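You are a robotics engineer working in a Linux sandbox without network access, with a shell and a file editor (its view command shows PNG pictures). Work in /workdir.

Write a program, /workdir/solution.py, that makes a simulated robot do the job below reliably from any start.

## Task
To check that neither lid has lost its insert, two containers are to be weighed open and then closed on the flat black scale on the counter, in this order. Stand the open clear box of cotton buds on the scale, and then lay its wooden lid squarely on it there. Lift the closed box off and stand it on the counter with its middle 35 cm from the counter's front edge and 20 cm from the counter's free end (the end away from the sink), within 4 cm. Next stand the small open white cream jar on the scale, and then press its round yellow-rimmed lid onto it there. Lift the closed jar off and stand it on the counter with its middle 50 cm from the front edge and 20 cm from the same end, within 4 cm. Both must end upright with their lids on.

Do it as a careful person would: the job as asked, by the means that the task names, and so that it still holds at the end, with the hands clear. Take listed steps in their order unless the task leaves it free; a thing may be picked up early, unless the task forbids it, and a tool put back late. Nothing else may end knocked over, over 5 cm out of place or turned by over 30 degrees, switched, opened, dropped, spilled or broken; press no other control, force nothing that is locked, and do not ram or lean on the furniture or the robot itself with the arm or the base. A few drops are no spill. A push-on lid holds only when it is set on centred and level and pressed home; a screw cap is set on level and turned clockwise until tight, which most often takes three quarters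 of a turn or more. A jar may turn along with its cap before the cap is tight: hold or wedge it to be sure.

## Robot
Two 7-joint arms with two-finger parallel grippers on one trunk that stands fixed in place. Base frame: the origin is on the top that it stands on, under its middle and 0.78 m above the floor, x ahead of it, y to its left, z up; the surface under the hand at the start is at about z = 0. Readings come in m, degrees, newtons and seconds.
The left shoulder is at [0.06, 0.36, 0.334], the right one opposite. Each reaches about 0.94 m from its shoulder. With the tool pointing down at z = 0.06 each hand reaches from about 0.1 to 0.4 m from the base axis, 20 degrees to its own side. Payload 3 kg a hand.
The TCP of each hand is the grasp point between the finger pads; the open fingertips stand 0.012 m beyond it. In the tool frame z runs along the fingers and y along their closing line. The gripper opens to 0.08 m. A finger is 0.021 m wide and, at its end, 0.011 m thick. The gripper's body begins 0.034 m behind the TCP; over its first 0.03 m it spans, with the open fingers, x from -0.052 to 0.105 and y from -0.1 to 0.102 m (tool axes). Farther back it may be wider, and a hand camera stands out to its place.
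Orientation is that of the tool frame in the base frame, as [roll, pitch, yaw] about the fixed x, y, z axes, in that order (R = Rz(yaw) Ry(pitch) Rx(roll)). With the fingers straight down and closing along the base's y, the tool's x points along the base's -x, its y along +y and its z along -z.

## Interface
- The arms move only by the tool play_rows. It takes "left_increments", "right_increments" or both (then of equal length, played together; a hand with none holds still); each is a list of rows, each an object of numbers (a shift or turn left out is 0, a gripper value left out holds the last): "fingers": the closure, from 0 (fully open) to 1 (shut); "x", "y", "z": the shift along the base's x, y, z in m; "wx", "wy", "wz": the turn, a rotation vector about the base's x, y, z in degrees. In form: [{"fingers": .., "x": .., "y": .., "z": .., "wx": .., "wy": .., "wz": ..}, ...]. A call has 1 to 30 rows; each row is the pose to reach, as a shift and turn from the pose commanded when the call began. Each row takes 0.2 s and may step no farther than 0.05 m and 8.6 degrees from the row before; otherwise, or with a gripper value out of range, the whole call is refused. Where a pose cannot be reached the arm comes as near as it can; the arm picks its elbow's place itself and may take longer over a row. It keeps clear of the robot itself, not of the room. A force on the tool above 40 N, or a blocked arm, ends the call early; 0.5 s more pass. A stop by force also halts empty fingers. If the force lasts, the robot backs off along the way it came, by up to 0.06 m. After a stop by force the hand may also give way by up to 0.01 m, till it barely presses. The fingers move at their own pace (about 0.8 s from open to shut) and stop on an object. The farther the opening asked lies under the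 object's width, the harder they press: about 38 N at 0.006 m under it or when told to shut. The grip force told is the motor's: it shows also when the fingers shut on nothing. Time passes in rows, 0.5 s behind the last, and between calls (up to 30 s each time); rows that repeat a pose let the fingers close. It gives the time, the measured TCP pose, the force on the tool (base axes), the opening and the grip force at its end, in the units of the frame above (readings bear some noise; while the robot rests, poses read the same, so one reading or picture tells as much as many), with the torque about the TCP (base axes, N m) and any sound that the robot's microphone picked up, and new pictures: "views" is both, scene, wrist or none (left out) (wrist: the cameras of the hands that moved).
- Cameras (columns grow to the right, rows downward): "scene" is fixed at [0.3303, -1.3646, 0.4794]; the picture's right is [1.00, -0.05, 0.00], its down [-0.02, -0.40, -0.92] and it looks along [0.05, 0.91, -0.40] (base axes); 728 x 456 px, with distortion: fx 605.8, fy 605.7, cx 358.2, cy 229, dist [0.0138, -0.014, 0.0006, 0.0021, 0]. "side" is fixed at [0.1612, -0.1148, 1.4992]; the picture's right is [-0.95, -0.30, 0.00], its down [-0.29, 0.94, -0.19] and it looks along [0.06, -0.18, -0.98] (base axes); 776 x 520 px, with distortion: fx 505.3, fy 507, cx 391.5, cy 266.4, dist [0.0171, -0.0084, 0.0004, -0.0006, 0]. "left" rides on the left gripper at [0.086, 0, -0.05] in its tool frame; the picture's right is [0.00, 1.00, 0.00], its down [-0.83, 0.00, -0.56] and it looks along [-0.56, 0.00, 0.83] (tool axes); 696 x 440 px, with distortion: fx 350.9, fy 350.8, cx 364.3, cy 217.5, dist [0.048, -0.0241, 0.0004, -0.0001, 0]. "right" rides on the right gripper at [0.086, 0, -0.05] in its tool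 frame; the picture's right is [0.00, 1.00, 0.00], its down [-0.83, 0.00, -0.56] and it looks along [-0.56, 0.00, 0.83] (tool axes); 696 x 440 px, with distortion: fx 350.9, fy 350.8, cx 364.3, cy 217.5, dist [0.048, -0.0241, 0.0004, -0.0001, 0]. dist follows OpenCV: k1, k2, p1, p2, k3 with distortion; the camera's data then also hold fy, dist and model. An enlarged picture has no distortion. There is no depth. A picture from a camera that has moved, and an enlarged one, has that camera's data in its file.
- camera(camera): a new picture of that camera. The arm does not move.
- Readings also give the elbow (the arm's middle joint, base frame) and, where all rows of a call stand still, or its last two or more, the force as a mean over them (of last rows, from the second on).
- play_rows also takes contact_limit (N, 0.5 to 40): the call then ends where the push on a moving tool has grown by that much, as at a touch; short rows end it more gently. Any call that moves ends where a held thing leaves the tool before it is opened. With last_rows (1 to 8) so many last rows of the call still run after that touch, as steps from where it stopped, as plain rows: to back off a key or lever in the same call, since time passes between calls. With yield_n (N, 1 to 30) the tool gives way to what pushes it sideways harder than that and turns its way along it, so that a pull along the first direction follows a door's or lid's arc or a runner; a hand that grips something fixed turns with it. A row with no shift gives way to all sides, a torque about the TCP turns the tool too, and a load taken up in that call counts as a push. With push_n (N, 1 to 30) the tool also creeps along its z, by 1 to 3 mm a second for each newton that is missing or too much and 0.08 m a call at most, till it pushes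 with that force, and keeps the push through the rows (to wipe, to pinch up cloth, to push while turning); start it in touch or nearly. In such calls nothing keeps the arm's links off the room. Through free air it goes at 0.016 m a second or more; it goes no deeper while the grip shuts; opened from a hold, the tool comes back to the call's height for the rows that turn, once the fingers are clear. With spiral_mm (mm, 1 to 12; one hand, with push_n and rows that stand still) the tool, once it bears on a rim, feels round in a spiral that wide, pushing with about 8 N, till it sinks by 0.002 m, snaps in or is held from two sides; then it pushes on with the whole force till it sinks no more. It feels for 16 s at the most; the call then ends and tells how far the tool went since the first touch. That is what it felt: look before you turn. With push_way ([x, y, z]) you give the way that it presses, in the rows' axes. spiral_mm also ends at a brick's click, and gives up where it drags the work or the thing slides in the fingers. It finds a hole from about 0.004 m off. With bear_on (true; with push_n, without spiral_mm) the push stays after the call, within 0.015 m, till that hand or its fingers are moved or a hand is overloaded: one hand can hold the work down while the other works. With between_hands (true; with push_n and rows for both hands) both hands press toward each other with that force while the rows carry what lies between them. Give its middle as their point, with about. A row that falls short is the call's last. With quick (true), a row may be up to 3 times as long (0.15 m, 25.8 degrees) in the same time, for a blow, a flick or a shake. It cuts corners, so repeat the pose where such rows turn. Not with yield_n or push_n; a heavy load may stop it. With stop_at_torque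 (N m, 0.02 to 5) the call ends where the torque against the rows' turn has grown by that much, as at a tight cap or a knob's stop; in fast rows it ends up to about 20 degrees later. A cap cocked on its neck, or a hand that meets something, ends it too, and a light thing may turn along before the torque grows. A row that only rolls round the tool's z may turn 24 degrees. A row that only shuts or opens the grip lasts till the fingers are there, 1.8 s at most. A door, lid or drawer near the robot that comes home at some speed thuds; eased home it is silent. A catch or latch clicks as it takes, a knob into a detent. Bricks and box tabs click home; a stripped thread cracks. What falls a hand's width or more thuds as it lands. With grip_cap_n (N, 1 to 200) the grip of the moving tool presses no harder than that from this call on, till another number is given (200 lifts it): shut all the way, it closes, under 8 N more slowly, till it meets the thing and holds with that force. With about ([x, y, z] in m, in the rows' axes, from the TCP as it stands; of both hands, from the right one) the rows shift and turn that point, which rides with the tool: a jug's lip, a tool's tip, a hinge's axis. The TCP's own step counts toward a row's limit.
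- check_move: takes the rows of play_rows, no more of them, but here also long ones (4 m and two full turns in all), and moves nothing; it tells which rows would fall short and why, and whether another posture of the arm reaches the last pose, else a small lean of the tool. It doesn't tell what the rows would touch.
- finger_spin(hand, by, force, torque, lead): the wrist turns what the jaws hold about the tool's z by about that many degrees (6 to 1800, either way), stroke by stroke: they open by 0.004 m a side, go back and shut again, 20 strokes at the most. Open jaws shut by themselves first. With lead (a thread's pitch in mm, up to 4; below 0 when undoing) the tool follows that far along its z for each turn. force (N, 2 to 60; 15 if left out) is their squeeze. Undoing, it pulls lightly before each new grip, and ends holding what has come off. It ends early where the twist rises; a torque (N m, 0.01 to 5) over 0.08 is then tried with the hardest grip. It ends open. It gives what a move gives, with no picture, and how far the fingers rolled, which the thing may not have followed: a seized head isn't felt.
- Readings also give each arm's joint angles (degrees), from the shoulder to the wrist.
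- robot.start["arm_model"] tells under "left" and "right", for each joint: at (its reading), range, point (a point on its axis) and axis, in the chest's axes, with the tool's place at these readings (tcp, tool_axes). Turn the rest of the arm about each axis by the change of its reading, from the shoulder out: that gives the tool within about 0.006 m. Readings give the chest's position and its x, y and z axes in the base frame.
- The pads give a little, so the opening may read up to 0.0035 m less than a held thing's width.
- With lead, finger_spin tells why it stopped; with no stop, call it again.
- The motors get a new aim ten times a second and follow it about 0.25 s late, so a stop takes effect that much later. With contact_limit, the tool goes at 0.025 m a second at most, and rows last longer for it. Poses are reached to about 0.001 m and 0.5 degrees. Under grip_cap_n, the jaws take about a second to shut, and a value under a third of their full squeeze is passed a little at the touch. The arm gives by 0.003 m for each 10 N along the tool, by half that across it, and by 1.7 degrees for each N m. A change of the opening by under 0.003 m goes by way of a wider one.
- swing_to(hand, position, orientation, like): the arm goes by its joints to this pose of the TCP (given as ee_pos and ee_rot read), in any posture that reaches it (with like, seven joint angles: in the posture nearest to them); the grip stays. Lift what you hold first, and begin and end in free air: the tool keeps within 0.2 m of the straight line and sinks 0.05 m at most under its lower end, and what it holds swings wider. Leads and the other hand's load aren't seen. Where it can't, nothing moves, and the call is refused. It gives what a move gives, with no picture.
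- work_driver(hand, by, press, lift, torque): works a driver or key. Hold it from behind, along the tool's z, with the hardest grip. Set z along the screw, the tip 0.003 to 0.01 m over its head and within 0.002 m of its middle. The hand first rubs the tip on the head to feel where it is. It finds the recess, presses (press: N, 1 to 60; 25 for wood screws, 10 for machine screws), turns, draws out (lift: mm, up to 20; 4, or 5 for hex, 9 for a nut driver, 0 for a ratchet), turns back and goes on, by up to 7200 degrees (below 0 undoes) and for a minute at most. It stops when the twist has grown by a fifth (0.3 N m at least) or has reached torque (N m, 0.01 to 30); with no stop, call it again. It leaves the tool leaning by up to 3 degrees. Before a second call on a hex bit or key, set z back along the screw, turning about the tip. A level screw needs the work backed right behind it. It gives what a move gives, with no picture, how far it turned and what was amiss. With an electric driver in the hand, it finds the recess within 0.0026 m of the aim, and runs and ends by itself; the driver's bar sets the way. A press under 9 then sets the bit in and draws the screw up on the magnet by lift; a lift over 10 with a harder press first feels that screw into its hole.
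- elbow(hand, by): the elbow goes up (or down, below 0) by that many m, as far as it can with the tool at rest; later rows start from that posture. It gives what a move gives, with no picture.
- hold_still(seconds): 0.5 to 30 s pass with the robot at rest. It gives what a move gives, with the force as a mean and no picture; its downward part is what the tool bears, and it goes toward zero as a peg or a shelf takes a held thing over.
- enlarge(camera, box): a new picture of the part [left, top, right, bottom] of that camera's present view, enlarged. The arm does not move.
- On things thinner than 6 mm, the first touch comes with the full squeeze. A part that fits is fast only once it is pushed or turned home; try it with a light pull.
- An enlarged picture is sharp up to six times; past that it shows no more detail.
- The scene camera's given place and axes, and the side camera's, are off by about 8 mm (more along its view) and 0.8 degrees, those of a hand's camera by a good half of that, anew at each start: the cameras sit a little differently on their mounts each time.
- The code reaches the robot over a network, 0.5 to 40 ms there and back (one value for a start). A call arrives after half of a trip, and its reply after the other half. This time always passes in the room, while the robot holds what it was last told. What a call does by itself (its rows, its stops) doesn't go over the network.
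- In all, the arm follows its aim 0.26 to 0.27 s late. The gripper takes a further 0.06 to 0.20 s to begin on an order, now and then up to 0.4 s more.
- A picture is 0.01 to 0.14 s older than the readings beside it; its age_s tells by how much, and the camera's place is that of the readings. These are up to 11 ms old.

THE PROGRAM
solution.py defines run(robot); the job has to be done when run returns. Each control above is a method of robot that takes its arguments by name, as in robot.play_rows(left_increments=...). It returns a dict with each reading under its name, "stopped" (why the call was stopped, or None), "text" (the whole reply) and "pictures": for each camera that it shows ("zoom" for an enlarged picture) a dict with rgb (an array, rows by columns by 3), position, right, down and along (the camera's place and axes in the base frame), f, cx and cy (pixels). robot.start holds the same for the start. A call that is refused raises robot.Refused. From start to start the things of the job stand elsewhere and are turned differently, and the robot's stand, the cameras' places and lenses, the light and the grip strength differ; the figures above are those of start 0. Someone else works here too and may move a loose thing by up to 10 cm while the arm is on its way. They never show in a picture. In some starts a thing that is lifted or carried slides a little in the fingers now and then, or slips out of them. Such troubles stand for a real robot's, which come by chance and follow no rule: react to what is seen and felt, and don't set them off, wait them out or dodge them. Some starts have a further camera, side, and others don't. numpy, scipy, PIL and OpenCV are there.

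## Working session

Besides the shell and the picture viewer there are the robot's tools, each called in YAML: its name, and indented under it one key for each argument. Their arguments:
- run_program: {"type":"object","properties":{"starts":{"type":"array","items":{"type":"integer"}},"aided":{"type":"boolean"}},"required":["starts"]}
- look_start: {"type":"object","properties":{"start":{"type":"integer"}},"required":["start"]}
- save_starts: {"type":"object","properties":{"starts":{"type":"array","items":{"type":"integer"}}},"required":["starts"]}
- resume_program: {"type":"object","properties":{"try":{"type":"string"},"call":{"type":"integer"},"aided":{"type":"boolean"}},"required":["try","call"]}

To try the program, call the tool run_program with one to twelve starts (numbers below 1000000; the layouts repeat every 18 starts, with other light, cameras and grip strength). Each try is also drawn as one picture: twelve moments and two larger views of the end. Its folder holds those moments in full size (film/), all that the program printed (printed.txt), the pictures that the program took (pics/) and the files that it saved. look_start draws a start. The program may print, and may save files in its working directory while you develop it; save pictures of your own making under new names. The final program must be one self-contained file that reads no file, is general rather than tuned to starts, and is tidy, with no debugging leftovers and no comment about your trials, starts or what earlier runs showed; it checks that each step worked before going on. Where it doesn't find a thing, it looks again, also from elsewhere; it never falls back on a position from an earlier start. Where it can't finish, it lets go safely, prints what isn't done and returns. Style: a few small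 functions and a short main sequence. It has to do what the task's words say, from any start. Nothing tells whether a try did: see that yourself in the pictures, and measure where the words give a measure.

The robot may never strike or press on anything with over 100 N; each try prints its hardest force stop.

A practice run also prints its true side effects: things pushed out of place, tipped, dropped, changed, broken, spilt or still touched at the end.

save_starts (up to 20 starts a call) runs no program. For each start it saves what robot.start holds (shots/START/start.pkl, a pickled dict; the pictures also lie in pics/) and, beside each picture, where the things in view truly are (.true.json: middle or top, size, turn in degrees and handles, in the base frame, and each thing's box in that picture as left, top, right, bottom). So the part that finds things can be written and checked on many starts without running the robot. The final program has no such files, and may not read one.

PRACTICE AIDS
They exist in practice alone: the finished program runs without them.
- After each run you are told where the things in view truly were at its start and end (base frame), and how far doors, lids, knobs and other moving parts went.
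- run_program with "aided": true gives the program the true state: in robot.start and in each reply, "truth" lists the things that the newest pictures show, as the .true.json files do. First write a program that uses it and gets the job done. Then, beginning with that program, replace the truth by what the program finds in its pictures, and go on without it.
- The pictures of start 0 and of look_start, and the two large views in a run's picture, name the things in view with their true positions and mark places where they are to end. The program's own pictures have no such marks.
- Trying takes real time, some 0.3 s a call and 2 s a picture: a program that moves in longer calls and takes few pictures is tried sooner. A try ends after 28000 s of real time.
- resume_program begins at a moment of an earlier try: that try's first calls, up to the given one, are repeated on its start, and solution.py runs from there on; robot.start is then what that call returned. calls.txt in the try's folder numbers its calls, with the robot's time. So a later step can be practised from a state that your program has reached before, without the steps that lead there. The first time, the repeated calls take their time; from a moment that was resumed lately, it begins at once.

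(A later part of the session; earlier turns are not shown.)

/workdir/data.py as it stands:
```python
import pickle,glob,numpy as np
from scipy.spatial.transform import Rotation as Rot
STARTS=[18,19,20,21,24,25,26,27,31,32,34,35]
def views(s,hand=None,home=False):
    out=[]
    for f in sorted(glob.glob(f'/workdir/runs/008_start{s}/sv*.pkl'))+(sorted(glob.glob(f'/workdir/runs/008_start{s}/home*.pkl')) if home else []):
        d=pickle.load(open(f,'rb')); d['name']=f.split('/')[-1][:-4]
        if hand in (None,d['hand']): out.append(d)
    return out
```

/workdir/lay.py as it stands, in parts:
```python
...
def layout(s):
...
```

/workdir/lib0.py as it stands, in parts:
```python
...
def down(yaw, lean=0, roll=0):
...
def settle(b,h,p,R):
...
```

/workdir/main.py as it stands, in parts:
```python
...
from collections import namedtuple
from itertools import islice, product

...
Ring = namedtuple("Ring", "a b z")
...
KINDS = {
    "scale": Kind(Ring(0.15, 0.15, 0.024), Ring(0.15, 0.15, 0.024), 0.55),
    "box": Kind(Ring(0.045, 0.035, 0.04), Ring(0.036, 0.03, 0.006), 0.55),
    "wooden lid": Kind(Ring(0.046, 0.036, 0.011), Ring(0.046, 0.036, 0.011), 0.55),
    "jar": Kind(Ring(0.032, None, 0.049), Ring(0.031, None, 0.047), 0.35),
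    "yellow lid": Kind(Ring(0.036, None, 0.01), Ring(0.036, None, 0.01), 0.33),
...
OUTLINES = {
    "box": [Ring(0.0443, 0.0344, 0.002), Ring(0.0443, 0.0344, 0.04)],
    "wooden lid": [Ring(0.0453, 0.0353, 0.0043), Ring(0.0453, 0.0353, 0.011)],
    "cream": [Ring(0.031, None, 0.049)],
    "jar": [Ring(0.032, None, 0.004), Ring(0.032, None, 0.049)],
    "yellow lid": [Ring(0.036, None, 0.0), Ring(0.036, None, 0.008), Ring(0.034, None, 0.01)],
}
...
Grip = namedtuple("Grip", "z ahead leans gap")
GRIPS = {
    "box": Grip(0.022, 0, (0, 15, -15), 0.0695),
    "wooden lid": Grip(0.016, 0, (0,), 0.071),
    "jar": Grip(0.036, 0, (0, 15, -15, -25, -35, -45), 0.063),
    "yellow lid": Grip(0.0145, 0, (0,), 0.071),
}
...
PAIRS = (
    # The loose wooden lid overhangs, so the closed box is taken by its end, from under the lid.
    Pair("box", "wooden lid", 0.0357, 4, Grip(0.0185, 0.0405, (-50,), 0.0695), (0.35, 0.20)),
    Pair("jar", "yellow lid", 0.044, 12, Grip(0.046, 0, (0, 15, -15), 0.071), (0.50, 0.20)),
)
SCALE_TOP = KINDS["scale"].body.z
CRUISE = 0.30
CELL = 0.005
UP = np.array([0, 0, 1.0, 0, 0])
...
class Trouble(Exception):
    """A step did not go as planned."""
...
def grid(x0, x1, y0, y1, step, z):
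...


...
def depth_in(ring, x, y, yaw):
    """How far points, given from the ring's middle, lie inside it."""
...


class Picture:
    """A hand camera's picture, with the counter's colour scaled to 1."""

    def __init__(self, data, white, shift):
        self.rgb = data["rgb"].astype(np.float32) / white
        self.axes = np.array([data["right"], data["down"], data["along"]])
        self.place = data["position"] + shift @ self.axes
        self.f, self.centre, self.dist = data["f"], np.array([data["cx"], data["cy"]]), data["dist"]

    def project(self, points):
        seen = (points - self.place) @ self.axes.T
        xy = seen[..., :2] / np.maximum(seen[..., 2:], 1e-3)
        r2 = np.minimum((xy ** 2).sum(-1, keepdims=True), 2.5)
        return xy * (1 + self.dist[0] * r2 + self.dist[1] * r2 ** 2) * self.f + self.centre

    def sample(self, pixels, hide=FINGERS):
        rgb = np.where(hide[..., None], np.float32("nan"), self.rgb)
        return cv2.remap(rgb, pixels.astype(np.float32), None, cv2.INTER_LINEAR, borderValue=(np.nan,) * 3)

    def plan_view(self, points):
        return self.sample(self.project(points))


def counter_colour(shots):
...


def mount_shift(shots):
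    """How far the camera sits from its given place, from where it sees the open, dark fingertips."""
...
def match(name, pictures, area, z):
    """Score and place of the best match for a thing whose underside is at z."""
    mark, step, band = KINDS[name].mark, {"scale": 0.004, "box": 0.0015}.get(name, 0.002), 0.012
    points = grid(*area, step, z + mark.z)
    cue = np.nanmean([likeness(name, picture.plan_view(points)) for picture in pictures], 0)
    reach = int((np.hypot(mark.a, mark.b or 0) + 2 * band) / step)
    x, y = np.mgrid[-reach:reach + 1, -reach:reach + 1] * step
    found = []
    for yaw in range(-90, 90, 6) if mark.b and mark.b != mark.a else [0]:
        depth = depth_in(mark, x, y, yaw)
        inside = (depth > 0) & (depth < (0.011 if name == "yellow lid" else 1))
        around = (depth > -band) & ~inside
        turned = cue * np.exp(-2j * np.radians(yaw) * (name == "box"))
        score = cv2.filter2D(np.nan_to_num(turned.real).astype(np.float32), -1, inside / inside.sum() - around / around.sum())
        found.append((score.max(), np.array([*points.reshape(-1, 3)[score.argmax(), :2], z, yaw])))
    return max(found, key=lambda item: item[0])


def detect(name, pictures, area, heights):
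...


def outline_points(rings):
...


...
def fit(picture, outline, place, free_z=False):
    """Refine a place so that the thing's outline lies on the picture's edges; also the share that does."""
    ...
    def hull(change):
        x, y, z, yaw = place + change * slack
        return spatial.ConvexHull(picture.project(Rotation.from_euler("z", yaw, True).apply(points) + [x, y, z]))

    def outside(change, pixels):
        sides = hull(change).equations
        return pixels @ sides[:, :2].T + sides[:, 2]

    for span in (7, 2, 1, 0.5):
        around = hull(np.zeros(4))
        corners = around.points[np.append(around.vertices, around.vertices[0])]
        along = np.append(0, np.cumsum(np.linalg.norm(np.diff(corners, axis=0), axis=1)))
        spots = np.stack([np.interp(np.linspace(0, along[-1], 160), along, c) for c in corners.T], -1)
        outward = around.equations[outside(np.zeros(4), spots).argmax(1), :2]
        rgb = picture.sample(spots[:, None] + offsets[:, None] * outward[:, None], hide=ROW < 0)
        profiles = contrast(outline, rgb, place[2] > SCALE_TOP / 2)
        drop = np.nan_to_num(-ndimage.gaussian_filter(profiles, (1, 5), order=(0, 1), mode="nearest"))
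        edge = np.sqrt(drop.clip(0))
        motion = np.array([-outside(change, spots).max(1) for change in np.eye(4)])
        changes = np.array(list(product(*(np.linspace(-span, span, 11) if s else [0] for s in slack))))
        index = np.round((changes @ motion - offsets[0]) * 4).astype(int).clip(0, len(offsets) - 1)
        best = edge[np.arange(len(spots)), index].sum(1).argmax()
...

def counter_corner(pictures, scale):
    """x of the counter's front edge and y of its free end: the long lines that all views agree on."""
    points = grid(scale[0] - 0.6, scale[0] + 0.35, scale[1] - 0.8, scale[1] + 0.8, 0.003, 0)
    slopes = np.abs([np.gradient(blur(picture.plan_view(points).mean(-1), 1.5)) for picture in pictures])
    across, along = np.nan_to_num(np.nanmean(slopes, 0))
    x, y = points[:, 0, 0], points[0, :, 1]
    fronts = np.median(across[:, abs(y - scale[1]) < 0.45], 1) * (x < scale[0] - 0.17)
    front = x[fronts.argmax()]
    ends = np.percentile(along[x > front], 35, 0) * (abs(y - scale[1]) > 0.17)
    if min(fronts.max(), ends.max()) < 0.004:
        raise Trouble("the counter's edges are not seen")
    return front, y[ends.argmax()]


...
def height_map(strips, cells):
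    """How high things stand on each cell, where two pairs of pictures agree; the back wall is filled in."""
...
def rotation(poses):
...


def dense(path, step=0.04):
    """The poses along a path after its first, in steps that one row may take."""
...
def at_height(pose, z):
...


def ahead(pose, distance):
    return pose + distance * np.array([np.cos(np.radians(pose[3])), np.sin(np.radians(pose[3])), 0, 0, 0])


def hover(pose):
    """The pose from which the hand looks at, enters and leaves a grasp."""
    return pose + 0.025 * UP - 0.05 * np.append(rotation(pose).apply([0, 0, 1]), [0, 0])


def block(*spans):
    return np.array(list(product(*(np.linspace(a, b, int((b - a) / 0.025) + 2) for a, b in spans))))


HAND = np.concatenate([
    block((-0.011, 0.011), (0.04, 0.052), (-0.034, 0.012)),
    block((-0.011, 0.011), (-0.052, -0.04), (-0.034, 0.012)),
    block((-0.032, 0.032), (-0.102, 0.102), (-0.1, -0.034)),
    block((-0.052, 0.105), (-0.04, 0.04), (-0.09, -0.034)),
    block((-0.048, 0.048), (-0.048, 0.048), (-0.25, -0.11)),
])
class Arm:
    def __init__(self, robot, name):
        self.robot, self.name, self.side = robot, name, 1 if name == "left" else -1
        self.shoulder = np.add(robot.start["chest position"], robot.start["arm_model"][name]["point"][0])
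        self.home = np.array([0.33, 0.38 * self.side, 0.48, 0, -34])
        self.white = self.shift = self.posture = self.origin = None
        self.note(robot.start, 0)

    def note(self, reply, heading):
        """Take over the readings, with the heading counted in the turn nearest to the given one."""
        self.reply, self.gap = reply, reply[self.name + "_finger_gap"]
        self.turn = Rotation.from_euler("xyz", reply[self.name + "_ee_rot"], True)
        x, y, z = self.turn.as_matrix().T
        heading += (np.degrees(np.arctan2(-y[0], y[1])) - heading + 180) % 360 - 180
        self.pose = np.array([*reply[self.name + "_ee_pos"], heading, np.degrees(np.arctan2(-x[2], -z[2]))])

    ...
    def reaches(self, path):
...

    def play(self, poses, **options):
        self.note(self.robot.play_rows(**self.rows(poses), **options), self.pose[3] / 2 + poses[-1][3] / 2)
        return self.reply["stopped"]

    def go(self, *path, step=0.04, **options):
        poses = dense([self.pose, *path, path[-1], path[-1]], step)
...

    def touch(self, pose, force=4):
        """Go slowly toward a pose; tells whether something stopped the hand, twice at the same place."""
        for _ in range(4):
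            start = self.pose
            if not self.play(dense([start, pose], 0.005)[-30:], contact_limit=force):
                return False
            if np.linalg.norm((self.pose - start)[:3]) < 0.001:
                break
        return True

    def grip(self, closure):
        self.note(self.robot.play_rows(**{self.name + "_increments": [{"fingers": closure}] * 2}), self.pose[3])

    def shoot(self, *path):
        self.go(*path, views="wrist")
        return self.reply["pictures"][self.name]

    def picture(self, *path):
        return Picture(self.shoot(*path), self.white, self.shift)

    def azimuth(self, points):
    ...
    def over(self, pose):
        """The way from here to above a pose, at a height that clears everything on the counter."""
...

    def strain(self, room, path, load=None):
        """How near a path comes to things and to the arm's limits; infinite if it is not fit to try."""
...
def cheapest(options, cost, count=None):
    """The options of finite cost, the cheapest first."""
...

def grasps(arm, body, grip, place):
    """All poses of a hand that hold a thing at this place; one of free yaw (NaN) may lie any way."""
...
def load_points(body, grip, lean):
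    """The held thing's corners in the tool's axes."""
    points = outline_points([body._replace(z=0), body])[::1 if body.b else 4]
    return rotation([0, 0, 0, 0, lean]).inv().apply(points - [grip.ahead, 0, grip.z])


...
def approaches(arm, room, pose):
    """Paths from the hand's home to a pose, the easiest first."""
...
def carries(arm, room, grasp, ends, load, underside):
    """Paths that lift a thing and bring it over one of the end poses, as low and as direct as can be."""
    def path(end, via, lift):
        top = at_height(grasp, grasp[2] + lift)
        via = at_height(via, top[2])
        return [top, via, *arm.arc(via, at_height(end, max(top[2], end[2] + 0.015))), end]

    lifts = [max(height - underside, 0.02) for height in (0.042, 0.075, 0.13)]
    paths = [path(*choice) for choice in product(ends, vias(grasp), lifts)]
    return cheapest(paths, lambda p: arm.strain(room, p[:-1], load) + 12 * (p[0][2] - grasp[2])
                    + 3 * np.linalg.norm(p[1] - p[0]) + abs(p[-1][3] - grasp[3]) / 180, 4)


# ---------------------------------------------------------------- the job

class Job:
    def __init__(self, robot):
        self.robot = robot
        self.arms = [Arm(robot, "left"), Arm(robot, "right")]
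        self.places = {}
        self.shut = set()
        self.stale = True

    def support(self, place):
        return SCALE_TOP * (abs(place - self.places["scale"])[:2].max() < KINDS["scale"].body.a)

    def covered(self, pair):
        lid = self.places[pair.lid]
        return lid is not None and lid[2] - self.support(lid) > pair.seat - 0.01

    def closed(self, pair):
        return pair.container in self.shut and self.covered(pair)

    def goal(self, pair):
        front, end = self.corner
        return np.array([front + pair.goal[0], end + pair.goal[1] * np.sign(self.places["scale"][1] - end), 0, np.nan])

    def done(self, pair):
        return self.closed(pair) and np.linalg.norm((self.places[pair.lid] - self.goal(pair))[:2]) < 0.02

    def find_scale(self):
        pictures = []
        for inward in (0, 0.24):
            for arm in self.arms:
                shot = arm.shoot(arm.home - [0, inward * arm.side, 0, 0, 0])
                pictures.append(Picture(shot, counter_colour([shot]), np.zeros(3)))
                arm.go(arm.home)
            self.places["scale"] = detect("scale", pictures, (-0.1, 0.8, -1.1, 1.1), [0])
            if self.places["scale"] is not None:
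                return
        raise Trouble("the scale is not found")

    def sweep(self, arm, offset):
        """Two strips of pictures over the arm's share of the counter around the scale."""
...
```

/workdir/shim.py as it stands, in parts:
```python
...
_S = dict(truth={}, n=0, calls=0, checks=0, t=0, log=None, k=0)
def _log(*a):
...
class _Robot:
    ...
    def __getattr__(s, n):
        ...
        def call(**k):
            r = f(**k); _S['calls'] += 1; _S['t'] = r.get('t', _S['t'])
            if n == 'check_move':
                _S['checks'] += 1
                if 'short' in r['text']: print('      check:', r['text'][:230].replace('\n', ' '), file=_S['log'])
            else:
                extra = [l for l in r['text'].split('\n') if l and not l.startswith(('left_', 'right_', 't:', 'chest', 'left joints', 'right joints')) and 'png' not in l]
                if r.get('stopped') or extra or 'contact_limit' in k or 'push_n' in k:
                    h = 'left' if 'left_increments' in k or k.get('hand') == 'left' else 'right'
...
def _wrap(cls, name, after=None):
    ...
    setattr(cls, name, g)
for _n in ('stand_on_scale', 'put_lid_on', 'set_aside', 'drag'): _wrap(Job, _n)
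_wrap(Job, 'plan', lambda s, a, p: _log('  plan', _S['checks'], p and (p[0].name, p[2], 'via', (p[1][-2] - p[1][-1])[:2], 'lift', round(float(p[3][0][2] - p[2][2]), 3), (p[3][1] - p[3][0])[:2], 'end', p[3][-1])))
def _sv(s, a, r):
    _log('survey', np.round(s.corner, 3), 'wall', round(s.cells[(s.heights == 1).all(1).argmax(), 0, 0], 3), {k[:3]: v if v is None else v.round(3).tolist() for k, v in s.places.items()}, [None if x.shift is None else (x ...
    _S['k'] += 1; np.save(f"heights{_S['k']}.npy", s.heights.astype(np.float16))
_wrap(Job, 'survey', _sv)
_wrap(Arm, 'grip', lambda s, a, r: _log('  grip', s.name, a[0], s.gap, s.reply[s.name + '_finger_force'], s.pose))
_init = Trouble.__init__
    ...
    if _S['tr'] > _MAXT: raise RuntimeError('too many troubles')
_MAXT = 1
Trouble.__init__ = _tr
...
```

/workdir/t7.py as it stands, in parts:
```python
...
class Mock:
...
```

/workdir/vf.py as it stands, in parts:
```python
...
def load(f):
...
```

View /workdir/v/m.png

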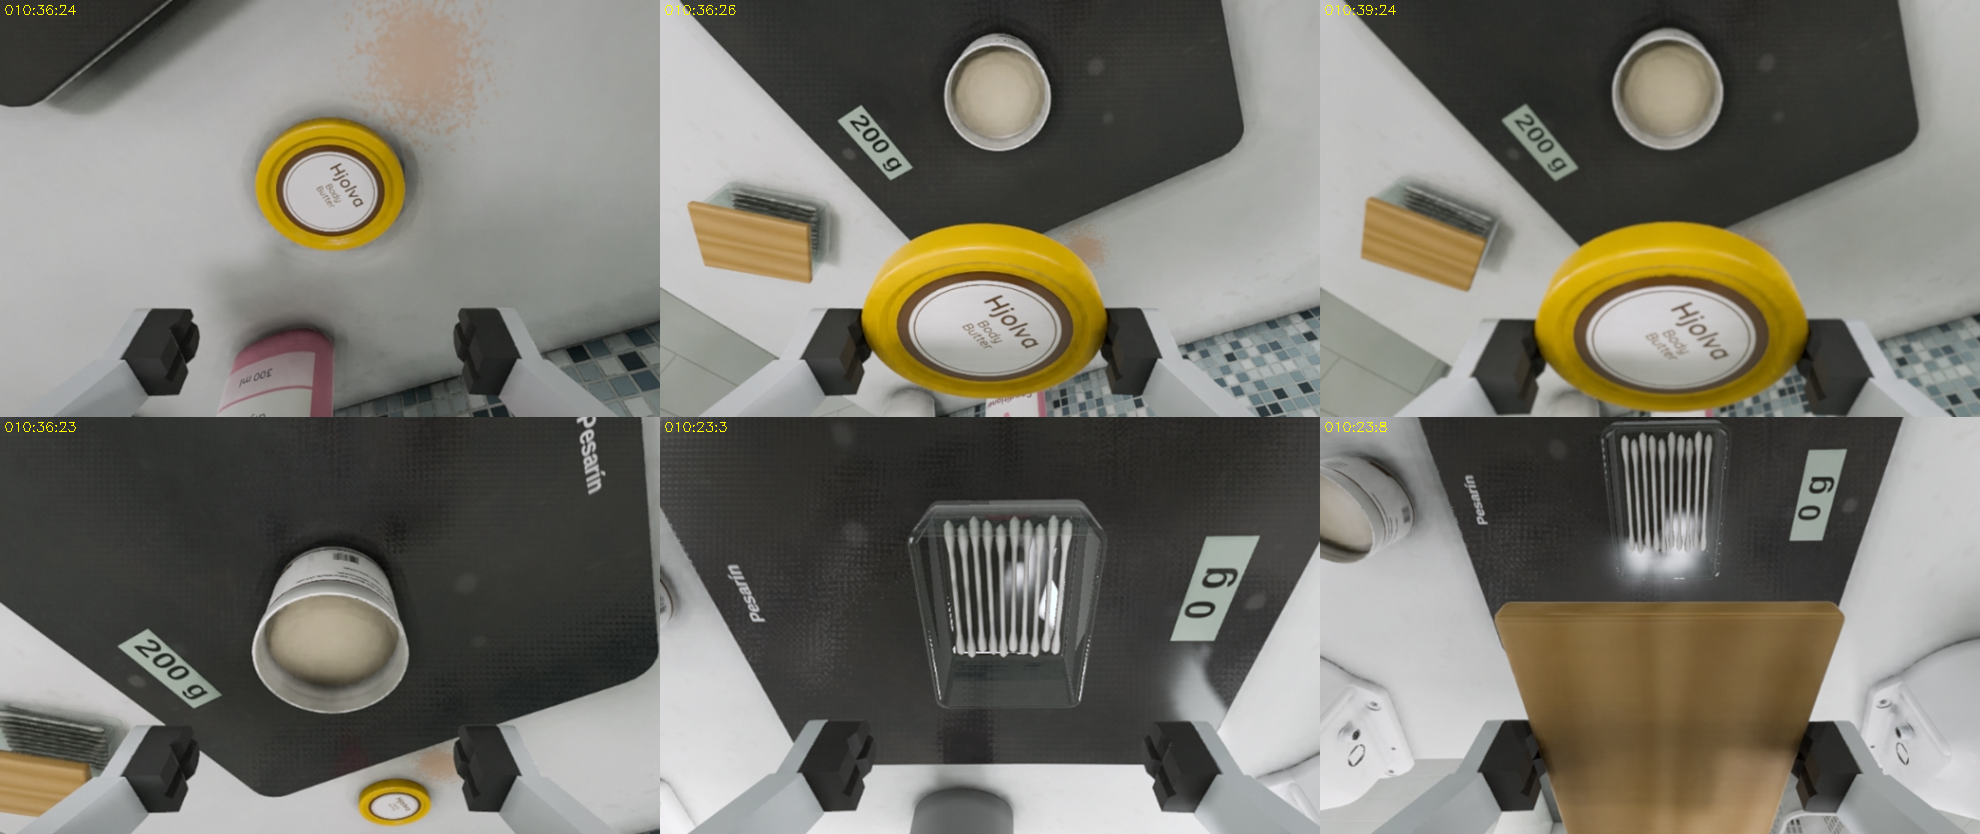

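```bash
cd /workdir; cat > t10.py <<'EOF'
from vf import *
import glob
R=M.Ring
D=[load(f) for f in sorted(glob.glob('runs/*/fit*.pkl')) if pickle.load(open(f,'rb'))['outline']=='yellow lid' and pickle.load(open(f,'rb'))['free']]
print(len(D), D[0]['truth'])
for r in (0.0345,0.035,0.0353):
  for z0,z1,d in ((0,0.008,0.002),(0.001,0.0085,0.0015),(0,0.009,0.001)):
    M.OUTLINES['yellow lid']=[R(r,None,z0),R(r,None,z1),R(r-d,None,0.01)]
    out=[]
    for x in D:
        p,s=M.fit(x['p'],'yellow lid',x['guess'],True); e=(p-x['true'])[:3]*1e3
        h=-x['p'].axes[1][:2]; h=-h/np.linalg.norm(h)
        out.append(f"{e[:2]@h:5.1f} {e[2]:5.1f} {s:.2f} |")
    print(r,z0,z1,*out)
EOF
python t10.py
```

```text
4 {'name': 'lid', 'centre': [0.51, -0.66, 0.005], 'size': [0.072, 0.072, 0.01], 'yaw': 0.0, 'tilt': 0, 'foot_top_z': [0.0, 0.01]}
0.0345 0 0.008   0.1   0.9 0.93 |  -0.3   0.9 1.00 |   0.2   0.7 0.93 |  -0.1  -0.4 0.64 |
0.0345 0.001 0.0085  -0.1   0.6 0.94 |  -0.6   0.6 1.00 |   0.1   0.3 0.94 |  -0.5  -0.5 0.80 |
0.0345 0 0.009   0.3  -0.1 0.94 |   0.3  -0.0 0.97 |   0.5  -0.6 0.94 |   0.6  -1.2 0.56 |
0.035 0 0.008   1.3  -0.9 0.94 |   0.9  -0.0 1.00 |   1.3  -1.1 0.93 |   1.1  -1.2 0.66 |
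0.035 0.001 0.0085   1.1  -1.3 0.93 |   0.4  -0.2 1.00 |   1.3  -1.5 0.94 |   0.6  -1.2 0.85 |
0.035 0 0.009   1.4  -1.9 0.94 |   1.4  -0.8 1.00 |   1.7  -2.3 0.94 |   1.4  -1.8 0.68 |
0.0353 0 0.008   1.8  -1.8 0.94 |   1.6  -0.5 1.00 |   2.1  -2.1 0.93 |   1.7  -1.6 0.66 |
0.0353 0.001 0.0085   1.8  -2.3 0.93 |   1.2  -0.7 1.00 |   1.9  -2.6 0.94 |   1.2  -1.6 0.86 |
0.0353 0 0.009   2.2  -3.1 0.93 |   2.2  -1.4 0.99 |   2.4  -3.5 0.94 |   2.2  -2.3 0.71 |
```

```bash
cd /workdir; python - <<'EOF'
s=open('main.py').read()
def rep(a,b,n=1):
    global s
    assert s.count(a)==n,(a,s.count(a))
    s=s.replace(a,b)
rep('''[Ring(0.036, None, 0.0), Ring(0.036, None, 0.008), Ring(0.034, None, 0.01)]''','''[Ring(0.0346, None, 0.001), Ring(0.0346, None, 0.0087), Ring(0.0331, None, 0.01)]''')
rep('"yellow lid", 0.044, 12','"yellow lid", 0.043, 12')
rep('''class Picture:
''','''def around(place, reach):
    return place[0] - reach, place[0] + reach, place[1] - reach, place[1] + reach


class Picture:
''')
rep('''        around = (depth > -band) & ~inside
''','''        border = (depth > -band) & ~inside
''')
rep('''        score = cv2.filter2D(np.nan_to_num(turned.real).astype(np.float32), -1, inside / inside.sum() - around / around.sum())
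''','''        kernel = inside / inside.sum() - border / border.sum()
        score = cv2.filter2D(np.nan_to_num(turned.real).astype(np.float32), -1, kernel)
''')
rep('''        around = hull(np.zeros(4))
        corners = around.points[np.append(around.vertices, around.vertices[0])]''','''        shape = hull(np.zeros(4))
        corners = shape.points[np.append(shape.vertices, shape.vertices[0])]''')
rep('outward = around.equations','outward = shape.equations')
rep('''def ahead(pose, distance):
    return pose + distance * np.array([np.cos(np.radians(pose[3])), np.sin(np.radians(pose[3])), 0, 0, 0])
''','''def ahead(pose, distance):
    """The pose shifted along its heading; the imaginary part of the distance goes to its left."""
    shift = distance * np.exp(1j * np.radians(pose[3]))
    return pose + [shift.real, shift.imag, 0, 0, 0]


def seen_from(pose, place):
    """Where a place lies from a pose, as the distance that ahead() takes, and how far it is turned."""
    distance = complex(*(place[:2] - pose[:2])) / np.exp(1j * np.radians(pose[3]))
    return distance, (place[3] - pose[3] + 90) % 180 - 90


def squared(place, pose):
    """Fingers centre and square an oblong thing, so the pose that held it corrects a place near it."""
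    distance, turn = seen_from(pose, place)
    if abs(distance.imag) > 0.003 or abs(turn) > 3:
        return place
    return np.array([*ahead(pose, distance.real)[:2], place[2], place[3] - turn])
''')
rep('''        self.white = self.shift = self.posture = self.origin = None
''','''        self.white = self.shift = self.posture = self.trail = None
        self.snapped = False
''')
rep('''        self.turn = Rotation.from_euler("xyz", reply''','''        self.snapped |= "heard: snap" in reply["text"]
        self.turn = Rotation.from_euler("xyz", reply''')
rep('''        return self.reply["stopped"]

''','''        if "left the tool" in (self.reply["stopped"] or ""):
            raise Trouble(f"the {self.name} hand lost what it held")
        return self.reply["stopped"]

''')
rep('''    def touch(self, pose, force=4):''','''    def settle(self, pose):
        """Correct the small error that a longer move leaves."""
        for _ in range(4):
            if np.linalg.norm((self.pose - pose)[:3]) > 0.0005:
                self.play([pose])

    def touch(self, pose, force=4):''')
rep('dense([start, pose], 0.005)[-30:]','dense([start, pose], 0.002)[-30:]')
rep('''    def shoot(self, *path):
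        self.go(*path, views="wrist")
        return self.reply["pictures"][self.name]

    def picture(self, *path):
        return Picture(self.shoot(*path), self.white, self.shift)
''','''    def put_back(self):
        """Take the held thing back the way it came and set it down."""
        poses = dense(self.trail)
        self.go(*poses[np.linalg.norm((poses - self.pose)[:, :3], axis=1).argmin()::-1])
        self.touch(self.trail[0] - 0.003 * UP)
        self.grip(0)

    def shoot(self, *path, step=0.04):
        self.go(*path, step=step, views="wrist")
        return self.reply["pictures"][self.name]

    def picture(self, *path, step=0.04):
        return Picture(self.shoot(*path, step=step), self.white, self.shift)
''')
rep('outline_points([body._replace(z=0), body])[::1 if body.b else 4]','outline_points([body._replace(z=-0.008), body])[::1 if body.b else 4]')
rep('''"""The held thing's corners in the tool's axes."""''','''"""The held thing's corners in the tool's axes, with some room under it."""''')
rep('(0.042, 0.075, 0.13)','(0.042, 0.06, 0.09, 0.13)')
i=s.index('# ---------------------------------------------------------------- the job')
s=s[:i]+'''# ---------------------------------------------------------------- the job

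class Job:
    def __init__(self, robot):
        self.robot = robot
        self.arms = [Arm(robot, "left"), Arm(robot, "right")]
        self.places, self.let_go, self.weighed = {}, {}, set()
        self.corner = self.cells = self.heights = None

    def support(self, place):
        return SCALE_TOP * (abs(place - self.places["scale"])[:2].max() < KINDS["scale"].body.a)

    def on_pan(self, place):
        return abs(place - self.places["scale"])[:2].max() < 0.06

    def pan(self, yaw=np.nan):
        return np.array([*self.places["scale"][:2], SCALE_TOP, yaw])

    def goal(self, pair):
        front, end = self.corner
        return np.array([front + pair.goal[0], end + pair.goal[1] * np.sign(self.places["scale"][1] - end), 0, np.nan])

    def lid_height(self, pair):
        """How far the lid lies above the height at which it shuts its container."""
        lid = self.places.get(pair.lid)
        return -np.inf if lid is None else lid[2] - self.support(lid) - pair.seat

    def done(self, pair):
        return (pair in self.weighed and abs(self.lid_height(pair)) < 0.001
                and np.linalg.norm((self.places[pair.lid] - self.goal(pair))[:2]) < 0.02)

    # Looking over the counter.

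    def find_scale(self):
        pictures = []
        for inward in (0, 0.24):
            for arm in self.arms:
                shot = arm.shoot(arm.home - [0, inward * arm.side, 0, 0, 0])
                pictures.append(Picture(shot, counter_colour([shot]), np.zeros(3)))
                arm.go(arm.home)
            place = detect("scale", pictures, (-0.1, 0.8, -1.1, 1.1), [0])
            if place is not None:
                return place
        raise Trouble("the scale is not found")

    def sweep(self, arm, middle):
        """Two strips of pictures over the arm's share of the counter around this y."""
        stops = [y for y in middle + np.arange(-0.36, 0.49, 0.12) if -0.1 < y * arm.side < 0.86]
        if len(stops) < 3:
            return []
        strips = [[arm.shoot(np.array([x, y, 0.46, 0, lean])) for y in order]
                  for x, lean, order in ((0.36, -45, stops), (0.46, -10, stops[::-1]))]
        arm.go(arm.home)
        if arm.shift is None:
            arm.white, arm.shift = counter_colour(sum(strips, [])), mount_shift(sum(strips, []))
        return [[Picture(shot, arm.white, arm.shift) for shot in strip] for strip in strips]

    def survey(self, offset):
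        """Find the scale, the counter's edges, what stands in the way and the things of the job."""
        scale = self.find_scale()
        self.read_survey([strip for arm in self.arms for strip in self.sweep(arm, scale[1] + offset)], scale)

    def read_survey(self, strips, scale):
        pictures = sum(strips, [])
        self.corner = counter_corner(pictures, scale)
        self.cells = grid(-0.2, 0.85, scale[1] - 0.7, scale[1] + 0.9, CELL, 0)
        self.heights = height_map(strips, self.cells)
        wall = self.cells[(self.heights == 1).all(1).argmax(), 0, 0]
        area = (self.corner[0], wall, scale[1] - 0.5, scale[1] + 0.7)
        self.places = {"scale": match("scale", pictures, area, 0)[1]}
        for pair in PAIRS:
            self.locate(pair.lid, pictures, area, [0, pair.seat])
            if self.lid_height(pair) < -0.01:
                self.locate(pair.container, pictures, area, [0])
        for name, place in self.places.items():
            body = KINDS[name].body
            self.heights[self.covers(body, place, 0.02) & (self.heights < place[2] + body.z + 0.04)] = 0
            self.heights[self.covers(body, place, 0.008) & (self.heights < 1)] = 0

    def locate(self, name, pictures, area, seats):
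        """Note the place of a thing that lies at one of these heights above the counter or the scale."""
        place = detect(name, pictures, area, [seat + SCALE_TOP / 2 for seat in seats])
        if place is not None:
            self.places[name] = max((match(name, pictures, around(place, 0.09), seat + self.support(place))
                                     for seat in seats), key=lambda item: item[0])[1]

    def spot(self, picture, name, guess):
        """Find a thing close up, near where it is expected, and note its place."""
        place = detect(name, [picture], around(guess, 0.15), [guess[2]])
        if place is None:
            raise Trouble(f"the {name} is not where it was expected")
        outline = "cream" if name == "jar" and not self.support(place) else name
        place, share = fit(picture, outline, place, free_z="lid" in name)
        if share < 0.3:
            raise Trouble(f"the {name} is not seen clearly")
        for level in [self.support(place) + seat for pair in PAIRS if pair.lid == name for seat in (0, pair.seat)]:
            if -0.006 < place[2] - level < 0.003:
                place = fit(picture, outline, np.array([*place[:2], level, place[3]]))[0]
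        self.places[name] = place
        return place

    # Finding a free way.

    def covers(self, body, place, margin=0):
        return depth_in(body, self.cells[..., 0] - place[0], self.cells[..., 1] - place[1], place[3]) > -margin

    def room(self, *skip):
        """A function that gives the level distance from points to whatever stands higher than they."""
        heights = self.heights.copy()
        standing = [(KINDS[name].body, place) for name, place in self.places.items() if name not in skip]
        standing += [(Ring(0.065, None, 0.4), np.append(arm.shoulder[:2], [0, 0])) for arm in self.arms]
        for body, place in standing:
            heights = np.maximum(heights, self.covers(body, place) * (place[2] + body.z))
        layers = np.array([cv2.distanceTransform(np.uint8(heights <= z + 0.001), cv2.DIST_L2, 5)
                           for z in np.arange(0, 0.42, CELL)]).transpose(1, 2, 0) * CELL

        def distance(points):
            index = ((points - self.cells[0, 0]) / CELL + [0.5, 0.5, 0.2]).astype(int)
            return layers[tuple(np.moveaxis(index.clip(0, np.subtract(layers.shape, 1)), -1, 0))]
        return distance

    def options(self, room, body, grip, source, target):
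        """Cost, arm, grasp and end poses of the ways to move a thing, the most promising first."""
        found = []
        for arm in [arm for arm in self.arms if arm.shift is not None]:
            ends = [(arm.strain(room, [hover(end), end]), end) for end in grasps(arm, body, grip, target)]
            for grasp in grasps(arm, body, grip, source):
                price = arm.strain(room, [hover(grasp), grasp]) + abs(grasp[4]) / 30
                fitting = sorted(((cost + abs(end[3] - grasp[3]) / 180, end) for cost, end in ends
                                  if end[4] == grasp[4] and cost + price < np.inf), key=lambda item: item[0])
                if fitting:
                    found.append((price + fitting[0][0], arm, grasp, [end for _, end in fitting[:5:2]]))
        return sorted(found, key=lambda item: item[0])

    def plan(self, room, body, grip, source, target):
        """An arm, its way to the grasp and its way on with the thing, all within its reach; or None."""
        for _, arm, grasp, ends in self.options(room, body, grip, source, target)[:60]:
            way = next((way for way in approaches(arm, room, hover(grasp)) if arm.reaches([*way[1:], grasp])), None)
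            if way is None:
                continue
            for carry in carries(arm, room, grasp, ends, load_points(body, grip, grasp[4]), source[2]):
                if arm.reaches([*way[1:], grasp, *carry]):
                    return Plan(arm, way[1:], grasp, carry)
        return None

    # Handling.

    def pick(self, plan, name, body, grip, below=0):
        """Look at a thing from close by and take it; False if it lies otherwise than was planned for."""
        arm, way, grasp, carry = plan
        place = self.spot(arm.picture(*way), name, self.places[name])
        fresh = min(grasps(arm, body, grip._replace(leans=[grasp[4]]), place - [0, 0, below, 0]),
                    key=lambda pose: abs(pose[3] - grasp[3]))
        if np.any(abs(fresh - grasp)[:4] > [0.015, 0.015, 0.0025, 12]):
            return False
        arm.go(hover(fresh), (hover(fresh) + fresh) / 2 + 0.01 * UP)
        arm.settle((hover(fresh) + fresh) / 2 + 0.01 * UP)
        if arm.touch(fresh):
            raise Trouble(f"a finger met something beside the {name}")
        arm.settle(fresh)
        arm.grip(1)
        if abs(arm.gap - grip.gap) > 0.004:
            arm.grip(0)
            raise Trouble(f"the {name} is not in the fingers")
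        arm.trail = [arm.pose, *carry[:-1]]
        return True

    def move(self, name, body, grip, target, below=0):
        """Carry a thing to a place; a closed container goes by its lid's name and reaches so far below it."""
        plan = self.plan(self.room(name), body, grip, self.places[name] - [0, 0, below, 0], target)
        if plan is None:
            raise Trouble(f"no hand has a free way to move the {name}")
        if self.pick(plan, name, body, grip, below):
            arm = plan.arm
            arm.go(*plan.carry[:-1], step=0.03)
            if not arm.touch(plan.carry[-1] - 0.008 * UP):
                raise Trouble(f"the {name} did not meet its stand")
            arm.grip(0)
            self.let_go[name] = arm.pose
            self.spot(arm.picture(hover(arm.pose)), name, target + [0, 0, below, 0])

    def drag(self, name):
        """Slide a flat thing, under the shut fingertips, to where a hand has room to take it."""
        place, body, room = self.places[name], KINDS[name].body, self.room(name)
        arms = [arm for arm in self.arms if arm.shift is not None]
        rim = outline_points([body._replace(z=0.003)])
        rim = Rotation.from_euler("z", place[3], True).apply(np.concatenate([rim, (rim + np.roll(rim, 1, 0)) / 2]))

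        def worth(shift):
            clear = min(room(rim + (place + shift * part)[:3]).min() for part in (0.5, 1))
            if clear < 0.01 or self.support(place + 1.3 * shift) < self.support(place):
                return np.inf
            return 10 * np.linalg.norm(shift) + min(arm.strain(room, [hover(grasp), grasp]) for arm in arms
                                                    for grasp in grasps(arm, body, GRIPS[name], place + shift))

        shifts = [length * np.array([np.cos(angle), np.sin(angle), 0, 0])
                  for length in (0.04, 0.06, 0.08, 0.1) for angle in np.radians(range(0, 360, 20))]
        for shift in cheapest(shifts, worth, 3):
            slide = np.append(shift, 0)
            presses = [(arm, pose + 0.01 * slide / np.linalg.norm(slide)) for arm in arms
                       for pose in grasps(arm, body._replace(b=None), Grip(body.z + 0.013, 0, (0, 15), 0), place)]
            for arm, press in cheapest(presses, lambda c: c[0].strain(room, [hover(c[1]), c[1], c[1] + slide]), 10):
                for way in approaches(arm, room, hover(press)):
                    if arm.reaches([*way[1:], press, press + slide]):
                        return self.slide(name, arm, way[1:], press, slide)
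        raise Trouble(f"no hand can take the {name}")

    def slide(self, name, arm, way, press, slide):
        before = self.places[name]
        moved = self.spot(arm.picture(*way), name, before) - before
        if np.linalg.norm(moved[:3]) > 0.02:
            return
        press[:3] += moved[:3]
        arm.grip(1)
        arm.go(press + 0.012 * UP)
        if not arm.touch(press - 0.006 * UP):
            raise Trouble(f"the {name} was not under the fingers")
        arm.play(dense([arm.pose, arm.pose + slide], 0.006), push_n=4)
        arm.go(hover(press + slide))
        arm.grip(0)
        self.spot(arm.picture(arm.pose), name, before + slide[:4])

    def seat(self, arm, pair, seated):
        """Press the held lid on, shifting it a little until it sinks to its seat."""
        arm.snapped = False
        for shift in (0, 0.002, -0.002, 0.0015j, -0.0015j, 0.004, -0.004):
            above = ahead(seated, shift) + 0.009 * UP
            arm.go(at_height(arm.pose, max(above[2], arm.pose[2] - 0.01)), above)
            arm.settle(above)
            met = arm.touch(above - 0.016 * UP, pair.press)
            if arm.snapped or (met and abs(arm.pose[2] - seated[2]) < 0.002):
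                return
        raise Trouble(f"the {pair.lid} does not go on")

    # The steps.

    def stand_on_scale(self, pair):
        name, body, room = pair.container, KINDS[pair.container].body, self.room(pair.container)

        def later(yaw):
            """How hard it will be to take the closed container off again."""
            ways = self.options(room, body, pair.grip, self.pan(yaw), self.goal(pair))
            return ways[0][0] if ways else np.inf

        self.move(name, body, GRIPS[name], self.pan(min(range(-90, 90, 15), key=later) if body.b else 0))

    def put_lid_on(self, pair):
        body, grip, before = KINDS[pair.lid].body, GRIPS[pair.lid], self.places[pair.container]
        plan = self.plan(self.room(pair.lid), body, grip, self.places[pair.lid], before + [0, 0, pair.seat + 0.01, 0])
        if plan is None:
            return self.drag(pair.lid)
        arm, way, _, carry = plan
        # The container is measured with the camera and heading that will bring the lid, so that errors cancel.
        look = at_height(carry[-1], before[2] + 0.1)
        container = self.spot(arm.picture(*arm.over(look), look), pair.container, before)
        if np.linalg.norm((container - before)[:2]) > 0.02:
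            return
        if not self.pick(plan._replace(way=[*arm.over(way[-2]), *way[-2:]]), pair.lid, body, grip):
            return
        hang = arm.pose[2] - self.places[pair.lid][2]
        held = held_place(arm.picture(*carry[:-1], step=0.03), pair.lid, arm.pose[:4] - [0, 0, hang, 0])
        heading = arm.pose[3]
        if body.b:
            held = squared(held, arm.pose)
            container = squared(container, self.let_go[pair.container]) if pair.container in self.let_go else container
            heading += seen_from(arm.pose, container)[1] - seen_from(arm.pose, held)[1]
        seated = np.array([*container[:2], container[2] + pair.seat + arm.pose[2] - held[2], heading, 0])
        self.seat(arm, pair, ahead(seated, -seen_from(arm.pose, held)[0]))
        arm.grip(0)
        self.spot(arm.picture(hover(arm.pose)), pair.lid, container + [0, 0, pair.seat, 0])
        del self.places[pair.container]

    def next_step(self, pair):
        height, lid = self.lid_height(pair), KINDS[pair.lid].body
        if height < -0.01:
            if pair.lid not in self.places or pair.container not in self.places:
                raise Trouble(f"the {pair.container} or its lid is not found")
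            return self.put_lid_on(pair) if self.on_pan(self.places[pair.container]) else self.stand_on_scale(pair)
        on_pan = self.on_pan(self.places[pair.lid])
        if abs(height) > 0.001:
            # The lid sits askew: it is laid aside, to be put on anew.
            return self.move(pair.lid, lid, GRIPS[pair.lid], self.goal(pair) if on_pan else self.pan())
        if on_pan:
            self.weighed.add(pair)
        target = self.goal(pair) if pair in self.weighed else self.pan()
        return self.move(pair.lid, lid._replace(z=pair.seat + lid.z), pair.grip, target, pair.seat)

    def park(self, arm):
        """Take an empty hand home by a free way, and give its arm the posture that it began with."""
        ways = [way[-2::-1] for way in approaches(arm, self.room(*KINDS), arm.pose)]
        arm.go(*next((way for way in ways if arm.reaches(way)), arm.over(arm.home)))
        turn = rotation(arm.home).as_euler("xyz", True)
        arm.note(self.robot.swing_to(hand=arm.name, position=arm.home[:3].tolist(), orientation=turn.tolist(),
                                     like=arm.posture), 0)

    def clear_hands(self):
        """Put back whatever is still held, and take the hands home."""
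        for arm in self.arms:
            if arm.posture is None and arm.pose[2] < 0.4:
                arm.go(arm.pose + [-0.04, 0, 0.42 - arm.pose[2], 0, 0])
        for arm in sorted(self.arms, key=lambda arm: -arm.side * arm.pose[1]):
            if 0.02 < arm.gap < 0.078 and arm.trail:
                arm.put_back()
            if arm.pose[2] < 0.07:
                arm.go(hover(arm.pose))
            if arm.gap < 0.078:
                arm.grip(0)
            if arm.posture is None or self.heights is None:
                arm.go(arm.home)
                arm.posture = list(arm.reply[arm.name + "_joint angles"])
            elif np.linalg.norm((arm.pose - arm.home)[:3]) > 0.02:
                self.park(arm)

    def work(self, offset):
        """Look over the counter and do what is left to do; True if nothing was."""
        self.clear_hands()
        self.survey(offset)
        todo = [pair for pair in PAIRS if not self.done(pair)]
        for pair in todo:
            for _ in range(10):
                if not self.done(pair):
                    self.next_step(pair)
                    self.clear_hands()
            if not self.done(pair):
                raise Trouble(f"the {pair.container} does not stay as it is put")
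        return not todo


def run(robot):
    warnings.simplefilter("ignore")
    job = Job(robot)
    for offset in (0, 0.06, -0.04) * 3:
        try:
            if job.work(offset):
                print("Both containers were weighed open and closed, and stand shut at their places.")
                return
        except (Trouble, robot.Refused) as trouble:
            print(f"Looking again: {trouble}.")
    with suppress(Trouble, robot.Refused):
        job.clear_hands()
    print("Not done:", ", ".join(pair.container for pair in PAIRS if not job.done(pair)) or "the last check")
'''
rep('''def counter_corner(''','''def held_place(picture, name, gripped):
    """The place of a lid in the fingers; its height is the one it was gripped at, unless it has slid."""
    slid = fit(picture, name, gripped, free_z=True)[0]
    return slid if abs(slid[2] - gripped[2]) > 0.002 else fit(picture, name, gripped)[0]


def counter_corner(''')
rep('from itertools import islice, product','from contextlib import suppress\nfrom itertools import product')
rep('''SCALE_TOP = KINDS''','''Plan = namedtuple("Plan", "arm way grasp carry")
SCALE_TOP = KINDS''')
open('main.py','w').write(s)

s=open('shim.py').read()
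rep("for _n in ('stand_on_scale', 'put_lid_on', 'set_aside', 'drag')","for _n in ('stand_on_scale', 'put_lid_on', 'move', 'drag')")
rep("'right joints')) and","'right joints', 'stops so far')) and")
rep("_wrap(Arm, 'grip', lambda s, a, r: _log(","_wrap(Arm, 'settle', lambda s, a, r: _log('  settle', ((s.pose - a[0])[:3] * 1e3).round(1), s.pose))\n_wrap(Arm, 'grip', lambda s, a, r: _log(")
rep("_MAXT = 1","_MAXT = 3")
rep("_S['k'] += 1; np.save(f\"heights{_S['k']}.npy\", s.heights.astype(np.float16))","_S['k'] += 1; np.save(f\"heights{_S['k']}.npy\", s.heights.astype(np.float16)); _pk.dump(dict(places=s.places, corner=s.corner, y0=s.cells[0, 0, 1]), open(f\"survey{_S['k']}.pkl\", 'wb'))")
open('shim.py','w').write(s)
EOF
python - <<'EOF'
import pickle
s=pickle.load(open('/workdir/shots/1/start.pkl','rb')); print([k for k in s]); print(repr(s.get('text'))[:200])
EOF
```

```text
['stopped', 'text', 't', 'left_ee_pos', 'left_ee_rot', 'left_contact_force', 'left_ft_torque', 'left_finger_gap', 'left_finger_force', 'left_joint angles', 'left_elbow', 'right_ee_pos', 'right_ee_rot', 'right_contact_force', 'right_ft_torque', 'right_finger_gap', 'right_finger_force', 'right_joint angles', 'right_elbow', 'chest position', 'chest axes', 'pictures', 'arm_model']
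't: 0.0\nleft_ee_pos: [0.6072, 0.2874, 0.2653]\nleft_ee_rot: [-180.0, 0.0, -180.0]\nleft_contact_force: [-0.1, 0.5, 0.3]\nleft_ft_torque: [0.01, 0.01, -0.03]\nleft_finger_gap: 0.08\nleft_finger_force:
```

```bash
cd /workdir; python - <<'EOF'
s=open('main.py').read()
def rep(a,b,n=1):
    global s
    assert s.count(a)==n,(a,s.count(a))
    s=s.replace(a,b)
rep('''            raise Trouble(f"the {self.name} hand lost what it held")''','''            self.trail = None
            raise Trouble(f"the {self.name} hand lost what it held")''')
rep('''    def grip(self, closure):
''','''    def grip(self, closure):
        self.trail = None
''')
rep('''            start = self.pose
            if not self.play(dense([start, pose], 0.002)[-30:], contact_limit=force):''','''            start, poses = self.pose, dense([self.pose, pose], 0.002)
            if not self.play([*poses[:-20:10], *poses[-20:]], contact_limit=force):''')
rep('if 0.02 < arm.gap < 0.078 and arm.trail:','if arm.trail:')
rep('if arm.pose[2] < 0.07:','if arm.pose[2] < 0.07 or arm.gap < 0.078:')
rep('scale = self.find_scale()','scale = self.places["scale"] if self.places else self.find_scale()')
open('main.py','w').write(s)
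EOF
cat > t8.py <<'EOF'
from t7 import *
def jobfor(s):
    base=s+18 if s+18 in STARTS else {-0.04:19,-0.09:20,0.01:19}[layout(s)[1]]
    job=pickle.load(open(f'v/job{base}.pkl','rb')); job.robot=Mock(s); T,ys=layout(s)
    job.places={k:v for k,v in job.places.items() if v is not None}
    for a in job.arms: a.robot=job.robot
    if base!=s+18:
        for k,n in (('box','cotton bud box'),('wooden lid','cotton bud box lid'),('jar','body butter jar')): job.places[k]=np.array([*T[n]['centre'][:2],0,T[n]['yaw']])
    return job
def show(n,p,t):
    if p is None: print('  ',n,None); return
    arm,way,g,c=p; print('  ',n,arm.name,g,'via',(way[-2]-way[-1])[:2],'lift',round(c[0][2]-g[2],3),(c[1]-c[0])[:2],'end',c[-1][3:],round(time.time()-t,1))
if __name__=='__main__':
  for s in map(int,sys.argv[1:]):
    job=jobfor(s); print('==',s)
    for pair in PAIRS:
        name=pair.container; body=KINDS[name].body; room=job.room(name); target=job.pan(0); t=time.time()
        if body.b:
            def later(yaw):
                ways = job.options(room, body, pair.grip, job.pan(yaw), job.goal(pair))
                return ways[0][0] if ways else 99
            target[3] = min(range(-90, 90, 15), key=later)
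        show(name,job.plan(room,body,GRIPS[name],job.places[name],target),t); job.places[name]=target; t=time.time()
        show(pair.lid,job.plan(job.room(pair.lid),KINDS[pair.lid].body,GRIPS[pair.lid],job.places[pair.lid],target+[0,0,pair.seat+.01,0]),t)
        del job.places[name]; t=time.time()
        show('closed',job.plan(job.room(pair.lid),KINDS[pair.lid].body._replace(z=pair.seat+.011),pair.grip,target,job.goal(pair)),t)
        job.places[pair.lid]=np.nan_to_num(job.goal(pair)+[0,0,pair.seat,0])
EOF
python t8.py 5 13 | cut -c1-150; cat main.py shim.py > solution.py; python -c "import solution"
```

```text
== 5
   box left [0.475 0.16  0.022 0.    0.   ] via [0. 0.] lift 0.042 [0. 0.] end [-15.   0.] 0.6
   wooden lid right [  0.537   0.054   0.016 183.      0.   ] via [0. 0.] lift 0.06 [0. 0.] end [165.   0.] 0.3
   closed right [  0.31   -0.002   0.042 -15.    -50.   ] via [0. 0.] lift 0.02 [0. 0.] end [-30. -50.] 0.2
   jar right [  0.265   0.18    0.036  90.    -15.   ] via [0. 0.] lift 0.042 [0. 0.] end [ 90. -15.] 0.7
   yellow lid left [  0.509  -0.062   0.015 -45.      0.   ] via [0. 0.] lift 0.09 [0. 0.] end [-45.   0.] 0.2
   closed right [ 0.271  0.008  0.07  90.     0.   ] via [0. 0.] lift 0.02 [0. 0.] end [90.  0.] 0.3
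== 13
   box left [ 0.494  0.194  0.022 30.     0.   ] via [0. 0.] lift 0.042 [0. 0.] end [-15.   0.] 0.5
   wooden lid right [  0.489   0.07    0.016 192.      0.   ] via [0. 0.] lift 0.09 [0. 0.] end [165.   0.] 0.2
   closed right [  0.312   0.002   0.042 -15.    -50.   ] via [0. 0.] lift 0.02 [0. 0.] end [-30. -50.] 0.2
   jar right [ -0.013   0.144   0.036 255.      0.   ] via [0. 0.] lift 0.09 [0. 0.] end [210.   0.] 0.7
   yellow lid left [  0.509  -0.056   0.015 -30.      0.   ] via [0. 0.] lift 0.09 [0. 0.] end [-30.   0.] 0.7
   closed right [ 0.273  0.012  0.07  90.     0.   ] via [0. 0.] lift 0.02 [0. 0.] end [90.  0.] 0.4
```

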